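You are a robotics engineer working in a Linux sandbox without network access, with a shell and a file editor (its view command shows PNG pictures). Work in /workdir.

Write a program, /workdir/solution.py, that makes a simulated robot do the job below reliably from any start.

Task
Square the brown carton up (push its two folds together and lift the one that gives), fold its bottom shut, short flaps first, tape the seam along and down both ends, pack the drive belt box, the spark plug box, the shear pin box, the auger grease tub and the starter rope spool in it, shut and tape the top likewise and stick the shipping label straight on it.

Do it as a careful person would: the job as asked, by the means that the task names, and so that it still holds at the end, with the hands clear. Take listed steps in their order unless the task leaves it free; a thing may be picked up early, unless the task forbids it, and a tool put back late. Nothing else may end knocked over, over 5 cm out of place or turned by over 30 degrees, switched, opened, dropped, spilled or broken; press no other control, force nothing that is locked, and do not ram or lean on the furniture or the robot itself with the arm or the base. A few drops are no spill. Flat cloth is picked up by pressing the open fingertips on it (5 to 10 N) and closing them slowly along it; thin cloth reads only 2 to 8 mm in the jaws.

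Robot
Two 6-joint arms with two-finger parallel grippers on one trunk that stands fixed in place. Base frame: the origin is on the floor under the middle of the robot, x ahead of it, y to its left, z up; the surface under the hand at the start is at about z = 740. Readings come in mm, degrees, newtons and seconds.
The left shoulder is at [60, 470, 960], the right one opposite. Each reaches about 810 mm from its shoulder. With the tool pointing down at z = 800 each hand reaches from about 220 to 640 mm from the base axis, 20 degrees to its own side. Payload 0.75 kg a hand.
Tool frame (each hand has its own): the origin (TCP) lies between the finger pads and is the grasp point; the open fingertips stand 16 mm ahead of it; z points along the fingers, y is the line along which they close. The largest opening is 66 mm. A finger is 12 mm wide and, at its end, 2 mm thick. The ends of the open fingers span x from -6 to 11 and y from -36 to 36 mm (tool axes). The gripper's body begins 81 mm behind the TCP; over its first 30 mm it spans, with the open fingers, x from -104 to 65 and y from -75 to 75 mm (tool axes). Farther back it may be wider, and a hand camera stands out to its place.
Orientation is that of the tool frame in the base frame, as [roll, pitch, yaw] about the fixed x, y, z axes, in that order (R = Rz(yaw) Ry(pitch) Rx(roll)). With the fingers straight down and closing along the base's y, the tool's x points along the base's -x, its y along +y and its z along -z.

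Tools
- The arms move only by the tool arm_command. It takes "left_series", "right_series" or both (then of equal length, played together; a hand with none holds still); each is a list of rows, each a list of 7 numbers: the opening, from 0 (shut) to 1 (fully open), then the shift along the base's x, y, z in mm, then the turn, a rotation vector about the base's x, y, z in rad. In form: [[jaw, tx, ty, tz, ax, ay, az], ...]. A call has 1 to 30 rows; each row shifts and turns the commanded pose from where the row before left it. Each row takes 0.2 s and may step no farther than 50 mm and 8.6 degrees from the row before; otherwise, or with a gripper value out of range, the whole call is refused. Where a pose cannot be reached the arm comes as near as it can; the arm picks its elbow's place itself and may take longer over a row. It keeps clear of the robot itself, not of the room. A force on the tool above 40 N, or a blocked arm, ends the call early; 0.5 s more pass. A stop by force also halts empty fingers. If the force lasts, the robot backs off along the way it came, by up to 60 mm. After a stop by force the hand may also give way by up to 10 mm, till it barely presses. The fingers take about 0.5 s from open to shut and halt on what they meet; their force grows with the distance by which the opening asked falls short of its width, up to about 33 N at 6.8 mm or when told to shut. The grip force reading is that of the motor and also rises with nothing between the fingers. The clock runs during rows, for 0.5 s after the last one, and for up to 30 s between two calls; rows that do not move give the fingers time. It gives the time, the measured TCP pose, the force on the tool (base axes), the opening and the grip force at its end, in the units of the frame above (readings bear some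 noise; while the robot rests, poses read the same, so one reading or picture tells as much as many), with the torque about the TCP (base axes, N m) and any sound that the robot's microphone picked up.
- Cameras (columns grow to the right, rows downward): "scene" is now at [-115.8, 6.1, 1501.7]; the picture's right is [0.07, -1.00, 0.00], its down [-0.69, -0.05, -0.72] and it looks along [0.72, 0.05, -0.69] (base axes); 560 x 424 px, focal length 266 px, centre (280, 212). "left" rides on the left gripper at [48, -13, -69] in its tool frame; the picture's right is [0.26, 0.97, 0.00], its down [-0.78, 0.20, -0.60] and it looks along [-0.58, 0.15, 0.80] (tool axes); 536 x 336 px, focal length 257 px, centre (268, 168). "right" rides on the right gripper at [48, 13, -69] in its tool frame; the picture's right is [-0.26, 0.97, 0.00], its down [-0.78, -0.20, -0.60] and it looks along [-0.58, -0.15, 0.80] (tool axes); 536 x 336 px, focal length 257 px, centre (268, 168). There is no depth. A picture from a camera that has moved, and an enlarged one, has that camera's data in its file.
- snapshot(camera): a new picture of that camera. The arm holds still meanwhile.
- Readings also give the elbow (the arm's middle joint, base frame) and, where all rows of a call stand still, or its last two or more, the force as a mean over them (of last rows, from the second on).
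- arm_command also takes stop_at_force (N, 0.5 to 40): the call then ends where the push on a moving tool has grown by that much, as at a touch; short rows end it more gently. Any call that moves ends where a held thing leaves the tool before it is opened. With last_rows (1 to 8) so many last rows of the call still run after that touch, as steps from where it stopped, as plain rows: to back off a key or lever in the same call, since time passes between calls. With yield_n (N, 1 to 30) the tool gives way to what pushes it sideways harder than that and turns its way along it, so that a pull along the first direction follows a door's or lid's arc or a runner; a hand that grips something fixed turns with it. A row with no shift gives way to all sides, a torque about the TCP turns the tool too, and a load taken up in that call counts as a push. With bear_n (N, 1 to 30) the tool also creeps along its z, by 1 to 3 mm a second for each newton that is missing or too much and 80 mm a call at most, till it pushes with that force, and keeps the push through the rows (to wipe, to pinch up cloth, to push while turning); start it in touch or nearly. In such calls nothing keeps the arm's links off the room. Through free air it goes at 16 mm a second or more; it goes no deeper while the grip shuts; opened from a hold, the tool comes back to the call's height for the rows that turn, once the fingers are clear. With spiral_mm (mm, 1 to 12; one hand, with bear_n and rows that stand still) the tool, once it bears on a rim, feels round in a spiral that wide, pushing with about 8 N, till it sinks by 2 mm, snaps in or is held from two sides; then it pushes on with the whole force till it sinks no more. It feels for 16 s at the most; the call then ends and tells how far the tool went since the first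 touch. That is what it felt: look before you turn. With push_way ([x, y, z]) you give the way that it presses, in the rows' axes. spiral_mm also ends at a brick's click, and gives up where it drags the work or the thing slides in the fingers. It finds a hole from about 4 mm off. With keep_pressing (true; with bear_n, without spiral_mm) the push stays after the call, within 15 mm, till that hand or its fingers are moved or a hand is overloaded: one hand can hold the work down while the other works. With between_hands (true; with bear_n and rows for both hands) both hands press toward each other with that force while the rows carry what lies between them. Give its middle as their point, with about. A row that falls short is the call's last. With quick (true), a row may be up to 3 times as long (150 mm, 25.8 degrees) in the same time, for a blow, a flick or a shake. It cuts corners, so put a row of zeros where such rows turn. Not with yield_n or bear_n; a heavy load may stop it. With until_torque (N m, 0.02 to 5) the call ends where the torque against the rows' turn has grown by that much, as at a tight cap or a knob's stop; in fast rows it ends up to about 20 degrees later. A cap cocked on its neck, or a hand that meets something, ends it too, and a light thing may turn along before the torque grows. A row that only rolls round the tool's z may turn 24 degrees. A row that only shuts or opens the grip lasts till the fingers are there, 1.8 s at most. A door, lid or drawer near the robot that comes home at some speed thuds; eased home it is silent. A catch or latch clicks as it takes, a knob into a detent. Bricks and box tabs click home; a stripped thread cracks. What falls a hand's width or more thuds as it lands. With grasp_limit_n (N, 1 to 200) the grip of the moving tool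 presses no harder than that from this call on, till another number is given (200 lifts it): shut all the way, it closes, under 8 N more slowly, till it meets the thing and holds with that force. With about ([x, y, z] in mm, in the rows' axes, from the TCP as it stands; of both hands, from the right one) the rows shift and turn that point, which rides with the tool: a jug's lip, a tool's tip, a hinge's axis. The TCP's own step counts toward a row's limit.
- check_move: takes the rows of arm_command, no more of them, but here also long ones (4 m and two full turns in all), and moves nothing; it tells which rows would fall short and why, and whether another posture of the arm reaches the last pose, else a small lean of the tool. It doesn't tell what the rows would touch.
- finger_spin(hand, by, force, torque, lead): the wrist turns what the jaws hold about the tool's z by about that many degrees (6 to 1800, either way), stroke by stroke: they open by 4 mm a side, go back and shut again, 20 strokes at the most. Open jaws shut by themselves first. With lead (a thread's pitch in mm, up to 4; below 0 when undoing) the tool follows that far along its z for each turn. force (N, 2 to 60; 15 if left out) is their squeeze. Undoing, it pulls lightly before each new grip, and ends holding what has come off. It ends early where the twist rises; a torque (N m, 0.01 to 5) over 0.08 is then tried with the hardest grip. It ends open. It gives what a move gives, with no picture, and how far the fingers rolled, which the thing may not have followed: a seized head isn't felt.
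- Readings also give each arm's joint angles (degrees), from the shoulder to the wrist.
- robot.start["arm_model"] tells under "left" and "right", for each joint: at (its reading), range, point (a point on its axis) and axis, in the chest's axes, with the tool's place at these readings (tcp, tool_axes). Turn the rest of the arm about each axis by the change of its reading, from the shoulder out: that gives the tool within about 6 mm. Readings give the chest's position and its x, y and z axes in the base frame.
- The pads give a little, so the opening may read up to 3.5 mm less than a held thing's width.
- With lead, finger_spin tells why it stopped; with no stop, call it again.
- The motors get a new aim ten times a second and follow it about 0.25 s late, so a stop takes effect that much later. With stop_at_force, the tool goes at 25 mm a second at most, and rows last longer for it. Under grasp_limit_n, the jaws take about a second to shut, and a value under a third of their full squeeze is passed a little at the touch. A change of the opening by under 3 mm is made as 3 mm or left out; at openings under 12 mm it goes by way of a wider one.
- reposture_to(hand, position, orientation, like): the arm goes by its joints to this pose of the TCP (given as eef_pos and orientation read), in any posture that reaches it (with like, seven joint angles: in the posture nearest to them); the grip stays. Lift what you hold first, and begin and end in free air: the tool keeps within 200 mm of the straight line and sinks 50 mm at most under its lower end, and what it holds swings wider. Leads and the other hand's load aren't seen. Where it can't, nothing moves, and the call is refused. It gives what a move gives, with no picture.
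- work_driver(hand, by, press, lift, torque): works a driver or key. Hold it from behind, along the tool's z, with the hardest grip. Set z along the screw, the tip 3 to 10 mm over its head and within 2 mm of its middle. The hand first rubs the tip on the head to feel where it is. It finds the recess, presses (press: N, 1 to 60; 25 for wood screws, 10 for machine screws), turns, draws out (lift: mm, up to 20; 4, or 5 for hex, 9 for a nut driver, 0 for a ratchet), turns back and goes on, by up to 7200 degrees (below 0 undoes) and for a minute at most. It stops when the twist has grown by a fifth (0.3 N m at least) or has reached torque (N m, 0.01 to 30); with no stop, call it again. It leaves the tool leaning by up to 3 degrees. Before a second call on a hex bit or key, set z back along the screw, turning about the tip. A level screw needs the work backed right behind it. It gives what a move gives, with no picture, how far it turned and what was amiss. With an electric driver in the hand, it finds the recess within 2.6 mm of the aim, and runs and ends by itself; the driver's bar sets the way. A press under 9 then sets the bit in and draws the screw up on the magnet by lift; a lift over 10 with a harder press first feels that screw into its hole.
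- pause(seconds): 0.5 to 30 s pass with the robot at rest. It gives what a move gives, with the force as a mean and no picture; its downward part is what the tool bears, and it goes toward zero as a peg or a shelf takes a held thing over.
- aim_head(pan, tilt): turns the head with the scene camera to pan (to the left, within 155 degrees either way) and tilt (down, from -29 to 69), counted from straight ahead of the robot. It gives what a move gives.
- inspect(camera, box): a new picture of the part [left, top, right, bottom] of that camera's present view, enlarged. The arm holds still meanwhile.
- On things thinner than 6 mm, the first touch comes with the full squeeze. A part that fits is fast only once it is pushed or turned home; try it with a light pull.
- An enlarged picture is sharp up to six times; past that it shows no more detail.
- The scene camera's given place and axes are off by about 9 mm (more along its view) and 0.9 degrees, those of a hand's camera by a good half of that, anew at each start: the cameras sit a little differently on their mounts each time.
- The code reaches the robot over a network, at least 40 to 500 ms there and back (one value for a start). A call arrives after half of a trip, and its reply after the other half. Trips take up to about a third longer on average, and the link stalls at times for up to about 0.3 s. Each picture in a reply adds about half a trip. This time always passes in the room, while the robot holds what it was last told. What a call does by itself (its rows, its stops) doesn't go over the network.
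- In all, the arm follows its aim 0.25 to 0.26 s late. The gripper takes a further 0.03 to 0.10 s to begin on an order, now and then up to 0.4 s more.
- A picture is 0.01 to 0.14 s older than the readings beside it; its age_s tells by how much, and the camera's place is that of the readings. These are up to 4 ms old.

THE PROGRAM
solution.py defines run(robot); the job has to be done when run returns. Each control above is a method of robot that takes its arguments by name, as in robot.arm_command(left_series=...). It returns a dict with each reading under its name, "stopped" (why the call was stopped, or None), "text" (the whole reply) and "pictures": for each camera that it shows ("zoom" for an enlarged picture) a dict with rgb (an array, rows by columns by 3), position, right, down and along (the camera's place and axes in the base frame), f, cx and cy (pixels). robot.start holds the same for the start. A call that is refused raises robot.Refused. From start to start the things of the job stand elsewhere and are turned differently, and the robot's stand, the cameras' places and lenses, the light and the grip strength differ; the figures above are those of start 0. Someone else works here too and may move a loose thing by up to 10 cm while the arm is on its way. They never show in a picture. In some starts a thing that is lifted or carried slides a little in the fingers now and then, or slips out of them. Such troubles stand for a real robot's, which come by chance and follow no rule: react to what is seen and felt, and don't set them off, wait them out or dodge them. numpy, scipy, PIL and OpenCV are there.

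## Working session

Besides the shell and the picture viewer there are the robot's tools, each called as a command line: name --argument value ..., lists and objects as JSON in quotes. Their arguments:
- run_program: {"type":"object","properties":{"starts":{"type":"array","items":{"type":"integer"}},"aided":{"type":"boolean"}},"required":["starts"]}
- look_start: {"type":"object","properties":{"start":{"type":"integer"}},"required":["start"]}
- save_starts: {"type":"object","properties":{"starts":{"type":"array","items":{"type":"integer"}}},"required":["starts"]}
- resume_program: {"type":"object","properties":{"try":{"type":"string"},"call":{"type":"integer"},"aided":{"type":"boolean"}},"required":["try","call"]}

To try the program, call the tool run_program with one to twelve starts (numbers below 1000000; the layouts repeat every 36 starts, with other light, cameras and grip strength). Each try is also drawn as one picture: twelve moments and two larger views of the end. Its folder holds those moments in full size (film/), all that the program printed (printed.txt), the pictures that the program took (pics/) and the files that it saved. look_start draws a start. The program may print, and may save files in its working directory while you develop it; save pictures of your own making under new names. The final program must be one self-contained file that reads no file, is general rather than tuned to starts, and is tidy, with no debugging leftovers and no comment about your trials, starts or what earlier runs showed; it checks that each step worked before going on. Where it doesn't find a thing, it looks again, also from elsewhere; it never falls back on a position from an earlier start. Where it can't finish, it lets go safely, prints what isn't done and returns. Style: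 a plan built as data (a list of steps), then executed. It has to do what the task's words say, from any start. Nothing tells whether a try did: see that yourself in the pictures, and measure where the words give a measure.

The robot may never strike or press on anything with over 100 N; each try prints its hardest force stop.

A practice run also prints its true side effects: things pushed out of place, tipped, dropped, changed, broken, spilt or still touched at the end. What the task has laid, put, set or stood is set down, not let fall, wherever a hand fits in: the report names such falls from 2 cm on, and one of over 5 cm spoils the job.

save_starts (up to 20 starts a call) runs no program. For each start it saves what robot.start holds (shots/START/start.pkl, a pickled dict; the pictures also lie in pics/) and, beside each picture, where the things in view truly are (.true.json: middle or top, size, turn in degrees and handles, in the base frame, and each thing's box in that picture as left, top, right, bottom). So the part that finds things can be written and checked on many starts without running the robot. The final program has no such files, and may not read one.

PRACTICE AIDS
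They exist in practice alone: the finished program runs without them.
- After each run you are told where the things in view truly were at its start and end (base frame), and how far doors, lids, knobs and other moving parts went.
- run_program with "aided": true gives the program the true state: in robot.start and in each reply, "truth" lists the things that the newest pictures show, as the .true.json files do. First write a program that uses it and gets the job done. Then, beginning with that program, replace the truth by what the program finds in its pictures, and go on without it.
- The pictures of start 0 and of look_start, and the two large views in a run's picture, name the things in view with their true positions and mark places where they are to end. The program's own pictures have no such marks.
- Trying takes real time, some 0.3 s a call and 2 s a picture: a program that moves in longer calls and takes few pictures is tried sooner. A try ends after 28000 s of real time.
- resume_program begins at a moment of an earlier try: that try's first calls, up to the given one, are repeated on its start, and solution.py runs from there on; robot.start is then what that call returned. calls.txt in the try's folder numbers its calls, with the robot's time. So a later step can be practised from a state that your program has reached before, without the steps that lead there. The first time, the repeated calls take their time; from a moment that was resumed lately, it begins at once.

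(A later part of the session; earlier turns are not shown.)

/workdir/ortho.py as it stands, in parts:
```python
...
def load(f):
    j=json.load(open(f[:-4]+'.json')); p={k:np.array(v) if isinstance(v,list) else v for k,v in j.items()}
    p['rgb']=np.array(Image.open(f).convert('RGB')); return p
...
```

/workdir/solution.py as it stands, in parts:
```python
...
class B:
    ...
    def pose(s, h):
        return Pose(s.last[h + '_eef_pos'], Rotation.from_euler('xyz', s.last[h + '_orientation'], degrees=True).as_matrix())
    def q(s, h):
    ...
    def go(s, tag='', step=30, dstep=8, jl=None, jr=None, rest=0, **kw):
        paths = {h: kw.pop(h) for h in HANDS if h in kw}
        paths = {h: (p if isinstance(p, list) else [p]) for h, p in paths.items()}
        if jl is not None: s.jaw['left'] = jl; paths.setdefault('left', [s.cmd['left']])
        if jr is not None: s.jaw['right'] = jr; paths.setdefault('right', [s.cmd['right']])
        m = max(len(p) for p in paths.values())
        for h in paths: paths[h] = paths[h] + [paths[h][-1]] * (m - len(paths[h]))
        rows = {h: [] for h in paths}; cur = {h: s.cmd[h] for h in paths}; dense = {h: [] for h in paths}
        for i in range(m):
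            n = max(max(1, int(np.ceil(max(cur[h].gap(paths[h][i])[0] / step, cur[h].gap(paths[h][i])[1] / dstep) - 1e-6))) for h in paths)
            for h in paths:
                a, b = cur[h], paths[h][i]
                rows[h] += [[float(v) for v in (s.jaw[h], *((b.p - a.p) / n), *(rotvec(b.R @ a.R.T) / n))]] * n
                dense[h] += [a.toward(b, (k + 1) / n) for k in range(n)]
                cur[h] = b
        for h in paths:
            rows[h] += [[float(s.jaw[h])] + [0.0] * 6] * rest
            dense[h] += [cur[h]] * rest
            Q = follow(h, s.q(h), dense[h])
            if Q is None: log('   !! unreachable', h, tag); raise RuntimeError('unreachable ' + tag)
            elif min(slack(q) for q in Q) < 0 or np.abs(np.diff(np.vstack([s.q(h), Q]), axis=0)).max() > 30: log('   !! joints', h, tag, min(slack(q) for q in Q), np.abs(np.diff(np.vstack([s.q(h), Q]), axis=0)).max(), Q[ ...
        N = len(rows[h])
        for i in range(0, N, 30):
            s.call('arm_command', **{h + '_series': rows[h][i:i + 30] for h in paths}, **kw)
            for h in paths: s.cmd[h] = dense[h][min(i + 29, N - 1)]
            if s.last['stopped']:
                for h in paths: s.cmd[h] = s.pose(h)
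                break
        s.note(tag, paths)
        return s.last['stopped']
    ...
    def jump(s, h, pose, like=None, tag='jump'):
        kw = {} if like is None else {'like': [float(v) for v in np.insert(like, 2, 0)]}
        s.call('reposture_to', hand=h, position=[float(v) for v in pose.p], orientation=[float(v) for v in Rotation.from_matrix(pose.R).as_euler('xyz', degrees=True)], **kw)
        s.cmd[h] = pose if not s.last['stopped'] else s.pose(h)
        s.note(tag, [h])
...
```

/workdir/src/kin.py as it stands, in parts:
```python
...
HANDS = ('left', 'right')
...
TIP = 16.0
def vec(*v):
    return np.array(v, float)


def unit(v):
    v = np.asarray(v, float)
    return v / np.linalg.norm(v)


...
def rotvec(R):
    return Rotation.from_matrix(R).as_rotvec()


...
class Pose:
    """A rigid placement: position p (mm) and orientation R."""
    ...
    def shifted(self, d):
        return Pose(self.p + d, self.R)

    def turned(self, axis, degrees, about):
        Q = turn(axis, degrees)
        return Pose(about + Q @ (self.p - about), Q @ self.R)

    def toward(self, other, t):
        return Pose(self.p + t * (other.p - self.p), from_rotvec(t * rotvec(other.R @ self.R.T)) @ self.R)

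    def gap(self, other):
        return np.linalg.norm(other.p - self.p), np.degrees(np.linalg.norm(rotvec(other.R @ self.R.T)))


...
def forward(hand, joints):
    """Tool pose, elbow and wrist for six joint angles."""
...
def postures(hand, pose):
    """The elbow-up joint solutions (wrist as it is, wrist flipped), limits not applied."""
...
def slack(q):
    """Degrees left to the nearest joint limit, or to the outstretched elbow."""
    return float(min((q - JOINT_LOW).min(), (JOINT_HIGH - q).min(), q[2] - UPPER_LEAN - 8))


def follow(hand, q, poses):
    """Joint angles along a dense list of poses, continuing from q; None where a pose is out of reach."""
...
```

View /workdir/v/a.png

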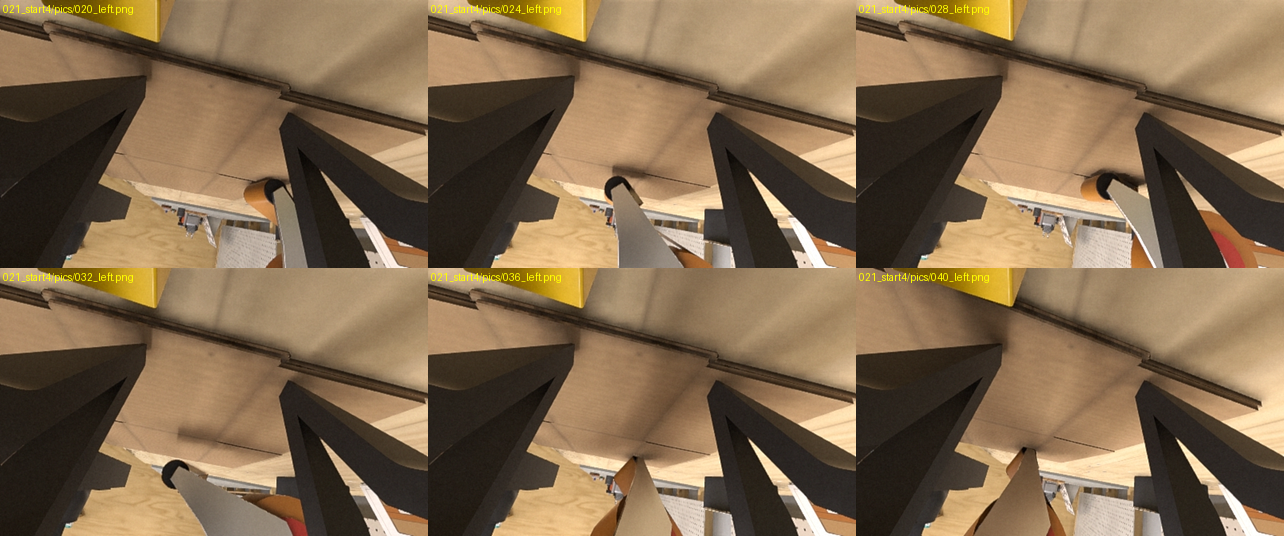

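```bash
cd /workdir; cat > lay.py <<'E'
import json,glob,numpy as np,cv2
def layout(s):
    T={}
    for f in glob.glob(f'shots/{s}/pics/*.true.json'):
        for t in json.load(open(f))['things']: T[t['name']]=t
    return T
def rect(c,yaw,a,b,off=(0,0)):
    y=np.radians(yaw); u=np.array([np.cos(y),np.sin(y)]); v=np.array([-u[1],u[0]])
    c=np.array(c[:2])+u*off[0]+v*off[1]
    return np.array([c+i*u*a/2+j*v*b/2 for i,j in((1,1),(1,-1),(-1,-1),(-1,1))])
if __name__=='__main__':
    k=.2; W,H=int(1250*k),int(700*k); out=np.full((H*6,W*6,3),255,np.uint8)
    for s in range(36):
        T=layout(s); im=np.full((H,W,3),255,np.uint8)
        px=lambda P:np.int32(np.c_[(600-P[:,1])*k,(820-P[:,0])*k]*16)
        cv2.line(im,(0,int(635*k)),(W,int(635*k)),(0,0,0)); cv2.line(im,(int(600*k),0),(int(600*k),H),(220,220,220))
        if 'brown carton' not in T and 'brown carton inside' in T:
            t=T['brown carton inside']; y=np.radians(t['yaw']); T['brown carton']=dict(centre=[t['top'][0]-45*np.sin(y),t['top'][1]+45*np.cos(y)],yaw=t['yaw'])
        for n,t in T.items():
            if n=='brown carton': P=rect(t['centre'],t['yaw'],370,253,(75,0)); c=(60,110,170); cv2.polylines(im,[px(rect(t['centre'],t['yaw'],220,101))],1,c,1,16,4)
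            elif 'carton' in n: continue
            elif n=='shipping label': P=rect(t['centre'],t['yaw'],120,140,(0,13)); c=(0,0,0)
            elif n=='label feeder': continue
            else: P=rect(t['centre'],t['yaw'],*t['size'][:2]); c=(0,0,255) if 'gun' in n else (0,150,0)
            cv2.polylines(im,[px(P)],1,c,1,16,4)
        cv2.putText(im,str(s),(2,12),0,.45,(255,0,0)); cv2.rectangle(im,(0,0),(W,H),(150,150,150))
        out[s//6*H:s//6*H+H,s%6*W:s%6*W+W]=im
    cv2.imwrite('v/a.png',out)
E
python3 lay.py
```

```text
(no output)
```

View /workdir/v/a.png

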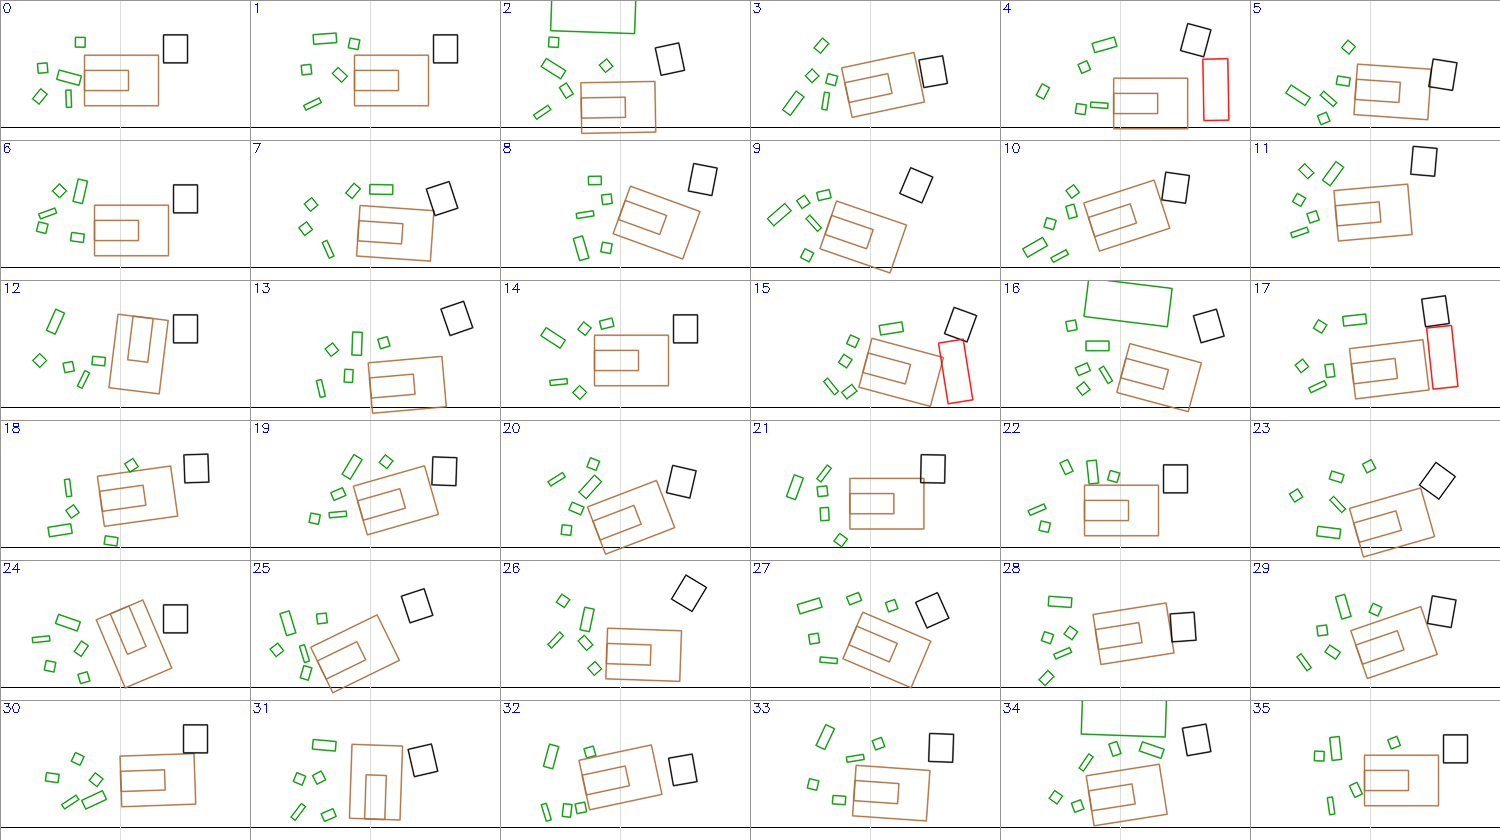

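```bash
cd /workdir; cat >> src/kin.py <<'E'


def jacobian(hand, q):
    """TCP shift (mm) and turn (rad) for each degree of each joint, as columns."""
    here = forward(hand, q)[0]
    moved = [forward(hand, q + 0.01 * e)[0] for e in np.eye(6)]
    return np.array([np.r_[m.p - here.p, rotvec(m.R @ here.R.T)] / 0.01 for m in moved]).T
E
cat > fr.py <<'E'
import sys,glob,pickle; sys.path.insert(0,'src')
from kin import *
import cv2
np.set_printoptions(precision=2,suppress=True,linewidth=200,floatmode='fixed')
for d in sorted(glob.glob('runs/011*')):
  H=pickle.load(open(d+'/hist.pkl','rb'))
  for h in HANDS:
    qm=np.array([np.delete(x['r'][h+'_joint angles'],2) for x in H])
    qc=np.array([follow(h,q,[Pose(*x['cmd'][h])])[0] for q,x in zip(qm,H)])
    tau=np.array([np.degrees(jacobian(h,q).T@np.r_[np.array(x['r'][h+'_contact_force'])/1000,x['r'][h+'_moment']]) for q,x in zip(qm,H)])
    e=qm-qc; de=np.diff(e,axis=0)[2:]; dt=np.diff(tau,axis=0)[2:]; dq=np.diff(qm,axis=0)[1:]
    big=np.abs(np.diff(qc,axis=0)[2:]).max(1)<12
    print(d,h,'deg/Nm',np.array([(de[big,j]@dt[big,j])/(dt[big,j]@dt[big,j]) for j in range(6)]),'corr',np.array([np.corrcoef(de[big,j],dt[big,j])[0,1] for j in range(6)]))
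    for j in range(6):
        t=tau[2:,j]; up=dq[:,j]>.6; dn=dq[:,j]<-.6
        print('   j',j,'up %.2f+-%.2f down %.2f+-%.2f'%(t[up].mean(),t[up].std(),t[dn].mean(),t[dn].std()),end='')
    print()
E
python3 fr.py
```

```text
runs/011_start21 left deg/Nm [-0.09  1.04  0.32 -0.01 -0.05  2.65] corr [-0.16  0.59  0.84 -0.01 -0.11  0.32]
   j 0 up -0.05+-0.23 down 0.08+-0.37   j 1 up -0.25+-0.32 down 0.56+-0.42   j 2 up -0.97+-0.40 down 0.93+-0.48   j 3 up -0.08+-0.17 down -0.00+-0.19   j 4 up -0.25+-0.58 down -0.05+-0.66   j 5 up -0.02+-0.02 down 0.01+-0.02
runs/011_start21 right deg/Nm [ 0.18  0.50  0.26  0.01  0.15 -0.64] corr [ 0.32  0.39  0.84  0.05  0.33 -0.06]
   j 0 up -0.05+-0.34 down 0.35+-0.30   j 1 up 0.22+-0.67 down 0.45+-0.42   j 2 up -1.29+-0.38 down 1.21+-0.56   j 3 up -0.02+-0.22 down -0.03+-0.29   j 4 up -0.16+-0.73 down 0.03+-0.73   j 5 up -0.01+-0.02 down 0.01+-0.02
runs/011_start3 left deg/Nm [ 0.03  0.81  0.39 -0.10  0.23  1.33] corr [ 0.07  0.67  0.87 -0.11  0.42  0.14]
   j 0 up 0.02+-0.47 down -0.04+-0.41   j 1 up -0.24+-0.42 down 0.59+-0.50   j 2 up -0.97+-0.41 down 1.17+-0.52   j 3 up 0.13+-0.26 down -0.04+-0.27   j 4 up -0.32+-0.64 down -0.14+-0.59   j 5 up -0.02+-0.02 down 0.01+-0.03
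runs/011_start3 right deg/Nm [ 0.11  1.37  0.31 -0.20  0.19  3.77] corr [ 0.19  0.75  0.80 -0.14  0.42  0.41]
   j 0 up -0.16+-0.40 down 0.29+-0.39   j 1 up -0.30+-0.34 down 0.50+-0.39   j 2 up -0.89+-0.39 down 0.84+-0.44   j 3 up -0.01+-0.18 down 0.01+-0.24   j 4 up -0.52+-0.61 down 0.09+-0.57   j 5 up -0.01+-0.02 down 0.01+-0.03
```

```bash
cd /workdir; cat > fr.py <<'E'
import sys,glob,pickle; sys.path.insert(0,'src')
from kin import *
np.set_printoptions(precision=2,suppress=True,linewidth=200,floatmode='fixed')
for d in sorted(glob.glob('runs/011*')):
  H=pickle.load(open(d+'/hist.pkl','rb'))
  for h in HANDS:
    qm=np.array([np.delete(x['r'][h+'_joint angles'],2) for x in H])
    # increments as the robot would see them: row deltas applied near the measured pose
    dc=[]
    for i in range(1,len(H)):
        a,b=Pose(*H[i-1]['cmd'][h]),Pose(*H[i]['cmd'][h]); m=forward(h,qm[i-1])[0]
        dc.append(follow(h,qm[i],[Pose(m.p+b.p-a.p,b.R@a.R.T@m.R)])[0]-qm[i-1])
    dc=np.array(dc); dm=np.diff(qm,axis=0); small=np.abs(dc).max(1)<12
    best=[]
    for j in range(6):
        o=[]
        for dl in np.arange(0,2,.05):
            s=0; r=[]
            for i in range(len(dc)):
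                s2=np.clip(s+dc[i,j],-dl,dl); r.append(dm[i,j]-(dc[i,j]-(s2-s))); s=s2
            r=np.array(r); o.append((r[small][1:].std(),dl,r[~small][1:].std()))
        best.append((*min(o),o[0][0]))
    print(d,h); print(np.array(best).T)
E
python3 fr.py
```

```text
runs/011_start21 left
[[0.20 0.24 0.20 0.19 0.27 0.27]
 [0.15 0.95 0.35 0.20 0.20 0.15]
 [0.40 0.47 0.44 0.55 0.48 0.85]
 [0.25 1.04 0.54 0.32 0.38 0.35]]
runs/011_start21 right
[[0.17 0.19 0.20 0.20 0.23 0.31]
 [0.15 0.85 0.35 0.20 0.20 0.10]
 [0.42 0.41 0.62 0.71 0.67 0.56]
 [0.27 0.79 0.54 0.31 0.38 0.34]]
runs/011_start3 left
[[0.14 0.21 0.20 0.16 0.23 0.28]
 [0.15 0.95 0.45 0.20 0.25 0.15]
 [0.41 0.75 0.56 0.71 0.43 0.70]
 [0.26 0.87 0.56 0.31 0.39 0.37]]
runs/011_start3 right
[[0.19 0.25 0.23 0.20 0.20 0.28]
 [0.20 0.95 0.40 0.25 0.25 0.15]
 [0.27 0.32 0.29 0.50 0.51 0.45]
 [0.34 1.24 0.54 0.40 0.38 0.32]]
```

```bash
cd /workdir; cat > src/rig.py <<'E'


# ---------------------------------------------------------------- moving the arms

FRICTION = vec(0.17, 0.93, 0.38, 0.2, 0.22, 0.15)
OPENING = 66.0


class Stuck(Exception):
    """A step cannot be done or did not work."""


def subdivide(starts, paths, step, turn_step):
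    """Poses for each hand, a row apart, that pass the hands' waypoints together."""
    dense = {h: [] for h in paths}
    here = dict(starts)
    for i in range(max(len(p) for p in paths.values())):
        goals = {h: p[min(i, len(p) - 1)] for h, p in paths.items()}
        gaps = [here[h].gap(goals[h]) for h in paths]
        n = max(1, int(np.ceil(max(max(d / step, a / turn_step) for d, a in gaps) - 1e-6)))
        for h in paths:
            dense[h] += [here[h].toward(goals[h], (k + 1) / n) for k in range(n)]
        here = goals
    return dense


def ease(hand, q, poses):
    """Degrees to spare along poses, from joint limits and the straight wrist; negative if they cannot be followed."""
    dense = subdivide({hand: poses[0]}, {hand: poses}, 40, 10)[hand]
    path = follow(hand, q, dense)
    if path is None:
        return -180.0
    return min(min(slack(s), s[4] * np.sign(path[0][4]) - 8) for s in path)


class Rig:
    """The two arms. Goals are true poses; the joints' friction is made up for in the rows."""

    def __init__(self, robot):
        self.robot = robot
        self.reply = dict(robot.start)
        self.aim = {h: self.read(h) for h in HANDS}
        self.lag = {h: np.zeros(6) for h in HANDS}
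        self.jaw = {h: 1.0 for h in HANDS}
        self.pressing = {h: False for h in HANDS}

    def call(self, name, **arguments):
        self.reply.update({'stopped': None, 'pictures': {}, **getattr(self.robot, name)(**arguments)})
        return self.reply

    def read(self, hand):
        angles = self.reply[hand + '_orientation']
        return Pose(self.reply[hand + '_eef_pos'], Rotation.from_euler('xyz', angles, degrees=True).as_matrix())

    def joints(self, hand):
        return np.delete(self.reply[hand + '_joint angles'], 2)

    def force(self, hand):
        return vec(*self.reply[hand + '_contact_force'])

    def width(self, hand):
        return self.reply[hand + '_width']

    def to_reading(self, hand, pose, q):
        return pose

    def from_reading(self, hand, pose, q):
        return pose

    def pose(self, hand):
        return self.from_reading(hand, self.read(hand), self.joints(hand))

    def goal(self, hand):
        """Where the hand is told to be: beyond what it touches while it presses."""
        return self.from_reading(hand, self.aim[hand], self.joints(hand)) if self.pressing[hand] else self.pose(hand)

    def rows(self, hand, poses):
        """Rows through true poses, with the aim and the friction lag after each."""
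        start = self.aim[hand] if self.pressing[hand] else self.read(hand)
        q = follow(hand, self.joints(hand), [start])
        q = self.joints(hand) if q is None else q[0]
        lag = self.lag[hand]
        before = forward(hand, q + lag)[0]
        out = []
        for pose in poses:
            aim = self.to_reading(hand, pose, q)
            path = follow(hand, q, [aim])
            if path is None or slack(path[0]) < -4:
                raise Stuck(f'the {hand} hand cannot reach {np.round(pose.p)}')
            lag = np.clip(lag + 6 * (path[0] - q), -FRICTION, FRICTION)
            q = path[0]
            after = forward(hand, q + lag)[0]
            shift, spin = after.p - before.p, rotvec(after.R @ before.R.T)
            share = min(1.0, 49.5 / max(np.linalg.norm(shift), 1e-9), 0.149 / max(np.linalg.norm(spin), 1e-9))
            before = before.toward(after, share)
            out.append(([float(v) for v in (self.jaw[hand], *(share * shift), *(share * spin))], aim, lag))
        return out

    def move(self, paths, step=30.0, turn_step=6.5, press=(), jaws=None, rest=0, **options):
        """Moves the hands along straight lines through waypoints. Hands named in press end up pressing on something."""
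        paths = {h: p if isinstance(p, list) else [p] for h, p in paths.items()}
        for h, width in (jaws or {}).items():
            self.jaw[h] = float(np.clip(width / OPENING, 0, 1))
            paths.setdefault(h, [self.goal(h)])
        dense = subdivide({h: self.goal(h) for h in paths}, paths, step, turn_step)
        plans = {h: self.rows(h, dense[h] + dense[h][-1:] * rest) for h in paths}
        count = len(next(iter(plans.values())))
        for i in range(0, count, 30):
            self.call('arm_command', **{h + '_series': [r[0] for r in plans[h][i:i + 30]] for h in paths}, **options)
            for h in paths:
                _, self.aim[h], self.lag[h] = plans[h][min(i + 30, count) - 1]
                self.pressing[h] = h in press
            if self.reply['stopped']:
                for h in paths:
                    self.pressing[h] = False
                    self.lag[h] = np.zeros(6)
                break
        return self.reply['stopped']

    def shift(self, shifts, **options):
        return self.move({h: self.goal(h).shifted(d) for h, d in shifts.items()}, **options)

    def settle(self, goals, within=2.5, tries=2):
        """Corrects free hands until they read within some millimetres of their goals."""
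        for _ in range(tries):
            off = {h: g for h, g in goals.items() if self.pose(h).gap(g)[0] > within or self.pose(h).gap(g)[1] > 2}
            if not off:
                break
            self.move(off)

    def posture_for(self, hand, poses, either_way=True):
        """Picks the way round (the jaws are alike) and the wrist posture that suit a whole path; gives (poses, joints)."""
        now, best = self.joints(hand), None
        for way in (poses, [p.turned(p.R[:, 2], 180, p.p) for p in poses])[:1 + either_way]:
            for q in postures(hand, way[0]):
                spare = ease(hand, q, way)
                cost = -min(spare, 25) + 0.04 * np.abs(q - now)[3:].sum() + 8 * (q[4] < 0) + 1000 * (spare < 0)
                if best is None or cost < best[0]:
                    best = cost, way, q
        if best is None or best[0] > 500:
            raise Stuck(f'the {hand} hand has no posture for {np.round(poses[0].p)}')
        return best[1:]

    def fly(self, targets, jaws=None):
        """Takes free hands to (pose, joints) by their joints."""
        paths = {}
        for h, (pose, q) in targets.items():
            now = self.joints(h)
            if q[4] * now[4] < 0 or min(abs(q[4]), abs(now[4])) < 8:
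                aim = self.to_reading(h, pose, q)
                self.call('reposture_to', hand=h, position=[float(v) for v in aim.p],
                          orientation=[float(v) for v in Rotation.from_matrix(aim.R).as_euler('xyz', degrees=True)],
                          like=[float(v) for v in np.insert(q, 2, 0)])
                self.pressing[h], self.lag[h] = False, FRICTION * np.sign(q - now)
                paths[h] = [pose] * 12
            else:
                between = [now + (q - now) * (k + 1) / 12 for k in range(11)]
                paths[h] = [self.from_reading(h, forward(h, s)[0], s) for s in between] + [pose]
        for h in paths:
            paths[h] = paths[h] if paths[h][0] is not paths[h][-1] or len(paths) > 1 else paths[h][:1]
        return self.move(paths, step=38, turn_step=7.5, jaws=jaws)
E
cat > src/dev.py <<'E'

import pickle, time
np.set_printoptions(precision=1, suppress=True, linewidth=200)
def log(*a):
    with open('log.txt', 'a') as f: print(*a, file=f)
def short(name):
    return ''.join(w[0] for w in name.split()[2:]).upper()
def pproj(p, X):
    d = np.array(X, float) - p['position']; z = d @ p['along']
    return p['cx'] + p['f'] * (d @ p['right']) / z, p['cy'] + p['f'] * (d @ p['down']) / z
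class Dev(Rig):
    def __init__(s, robot):
        super().__init__(robot); s.n = 0; s.T = {}; s.tag = 'start'; s.hist = []; s.shown = None
        s.jaw = {h: min(1.0, s.width(h) / 66) if s.reply[h + '_finger_force'] < 3 else 0.0 for h in HANDS}
        s.note()
    def call(s, name, **kw):
        r = super().call(name, **kw); s.n += 1
        for t in r.get('truth', []): s.T[t['name']] = t
        s.hist.append((s.n, name, s.tag, {k: v for k, v in r.items() if k != 'pictures'}))
        if 'short' in r['text']: log('   TEXT', [l for l in r['text'].split('\n') if 'short' in l][0][:200])
        return r
    def move(s, paths, **kw):
        r = super().move(paths, **kw); s.note(list(paths) + [h for h in kw.get('jaws') or {} if h not in paths]); return r
    def note(s, hs=()):
        for t in s.reply.get('truth', []): s.T[t['name']] = t
        pickle.dump(s.hist, open('hist.pkl', 'wb'))
        o = f"#{s.n} t{s.reply['clock']:.0f} {s.tag}"
        for h in hs:
            m = s.read(h); c = s.aim[h]; I = lambda v: ' '.join('%d' % round(x) for x in v)
            o += f" |{h[0]} {I(m.p)} e {I(m.p - c.p)} F {I(s.force(h))} w{s.width(h):.0f}"
        if s.reply.get('stopped'): o += ' STOP ' + str(s.reply['stopped'])[:90]
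        tr = s.reply.get('truth', [])
        w = ' '.join(f"{short(t['name'])}={t['now']:.0f}" for t in sorted(tr, key=lambda t: t['name']) if 'now' in t and 'carton' in t['name'] and abs(t['now']) > 2.2 and short(t['name']) != 'BW')
        for t in tr:
            if t['name'] in ('brown carton', 'red tape gun'): w += f" {t['name'].split()[-1][:3]} {' '.join('%d' % v for v in t['centre'])} y{t['yaw']:.0f} t{t['tilt']}"
        if w != s.shown: o += ' || ' + w
        s.shown = w
        for l in s.reply['text'].split('\n'):
            if 'sound' in l.lower() or 'heard' in l.lower(): o += ' ' + l
        log(o)
    def wait(s, t):
        s.call('pause', seconds=t); s.note()
    def zoom(s, X, w, cam='scene'):
        if cam == 'scene':
            if not hasattr(s, 'sc'): s.sc = s.robot.start.get('pictures', {}).get('scene') or s.call('snapshot', camera=cam)['pictures'][cam]
            p = s.sc
        else: p = s.call('snapshot', camera=cam)['pictures'][cam]
        u, v = pproj(p, X); H, W = p['rgb'].shape[:2]
        u = np.clip(u, w, W - w); v = np.clip(v, w * H / W, H - w * H / W)
        s.call('inspect', camera=cam, box=[int(u - w), int(v - w * H / W), int(u + w), int(v + w * H / W)])
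    def snap(s, cam):
        s.call('snapshot', camera=cam)
    def start(s, jaws=None, either_way=True, **paths):
        """choose postures for whole paths, fly to their first poses, give the paths"""
        plan = {h: s.posture_for(h, p, either_way) for h, p in paths.items()}
        log('   posture', {h: (q.round().astype(int).tolist(), round(ease(h, q, p))) for h, (p, q) in plan.items()})
        s.fly({h: (p[0], q) for h, (p, q) in plan.items()}, jaws)
        s.settle({h: p[0] for h, (p, q) in plan.items()}, tries=1)
        return {h: p for h, (p, q) in plan.items()}
    def carton(s):
        """frame: x = bottom to top, y = to the left wall, z = front to back; origin on the front wall's outer face"""
        V = {t['name'][13:]: t for t in s.reply['truth'] if t['name'].startswith('brown carton')}
        n = next(-vec(*V[k]['axis']) for k in ('left wall', 'back wall', 'right wall') if k in V)
        k, sg = next((k, sg) for k, sg in (('front bottom flap', 1), ('front top flap', -1), ('back bottom flap', -1), ('back top flap', 1)) if k in V)
        u = sg * vec(*V[k]['axis']); n = unit(n); u = unit(u - n * (u @ n)); R = np.column_stack([n, u, np.cross(n, u)])
        if '' in V: return Pose(vec(*V['']['centre']) - 1.6 * R[:, 2], R)
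        return Pose(vec(*V['inside']['top']) - R @ vec(-45, 0, 77.6), R)
    def angle(s):
        V = {t['name'][13:]: t for t in s.reply['truth'] if t['name'].startswith('brown carton')}
        return V['left wall']['now'] if 'left wall' in V else V['right wall']['now'] if 'right wall' in V else 180 - V['back wall']['now']
def finger_pose(point, R, side, width=66):
    return Pose(np.asarray(point, float) - TIP * R[:, 2] - side * (width / 2 + 1) * R[:, 1], R)
def cosd(a): return np.cos(np.radians(a))
def sind(a): return np.sin(np.radians(a))
E
cat > b.sh <<'E'
#!/bin/bash
cd /workdir; cat src/kin.py src/rig.py src/dev.py $(for a in "$@"; do echo src/$a.py; done) > solution.py; python3 -c "import ast;ast.parse(open('solution.py').read())"
E
chmod +x b.sh; python3 -c "
from lay import *
for s in (8,11,18,28,32,10): print(s,[(t['centre'],t['yaw']) for n,t in layout(s).items() if n=='brown carton'])"
```

```text
8 [([435.0, -110.0, 742.0], -110.0)]
11 [([453.0, 62.0, 742.0], -85.0)]
18 [([431.0, -11.0, 742.0], -82.0)]
28 [([442.0, 9.0, 742.0], -81.0)]
32 []
10 [([421.0, 40.0, 742.0], -72.0)]
```

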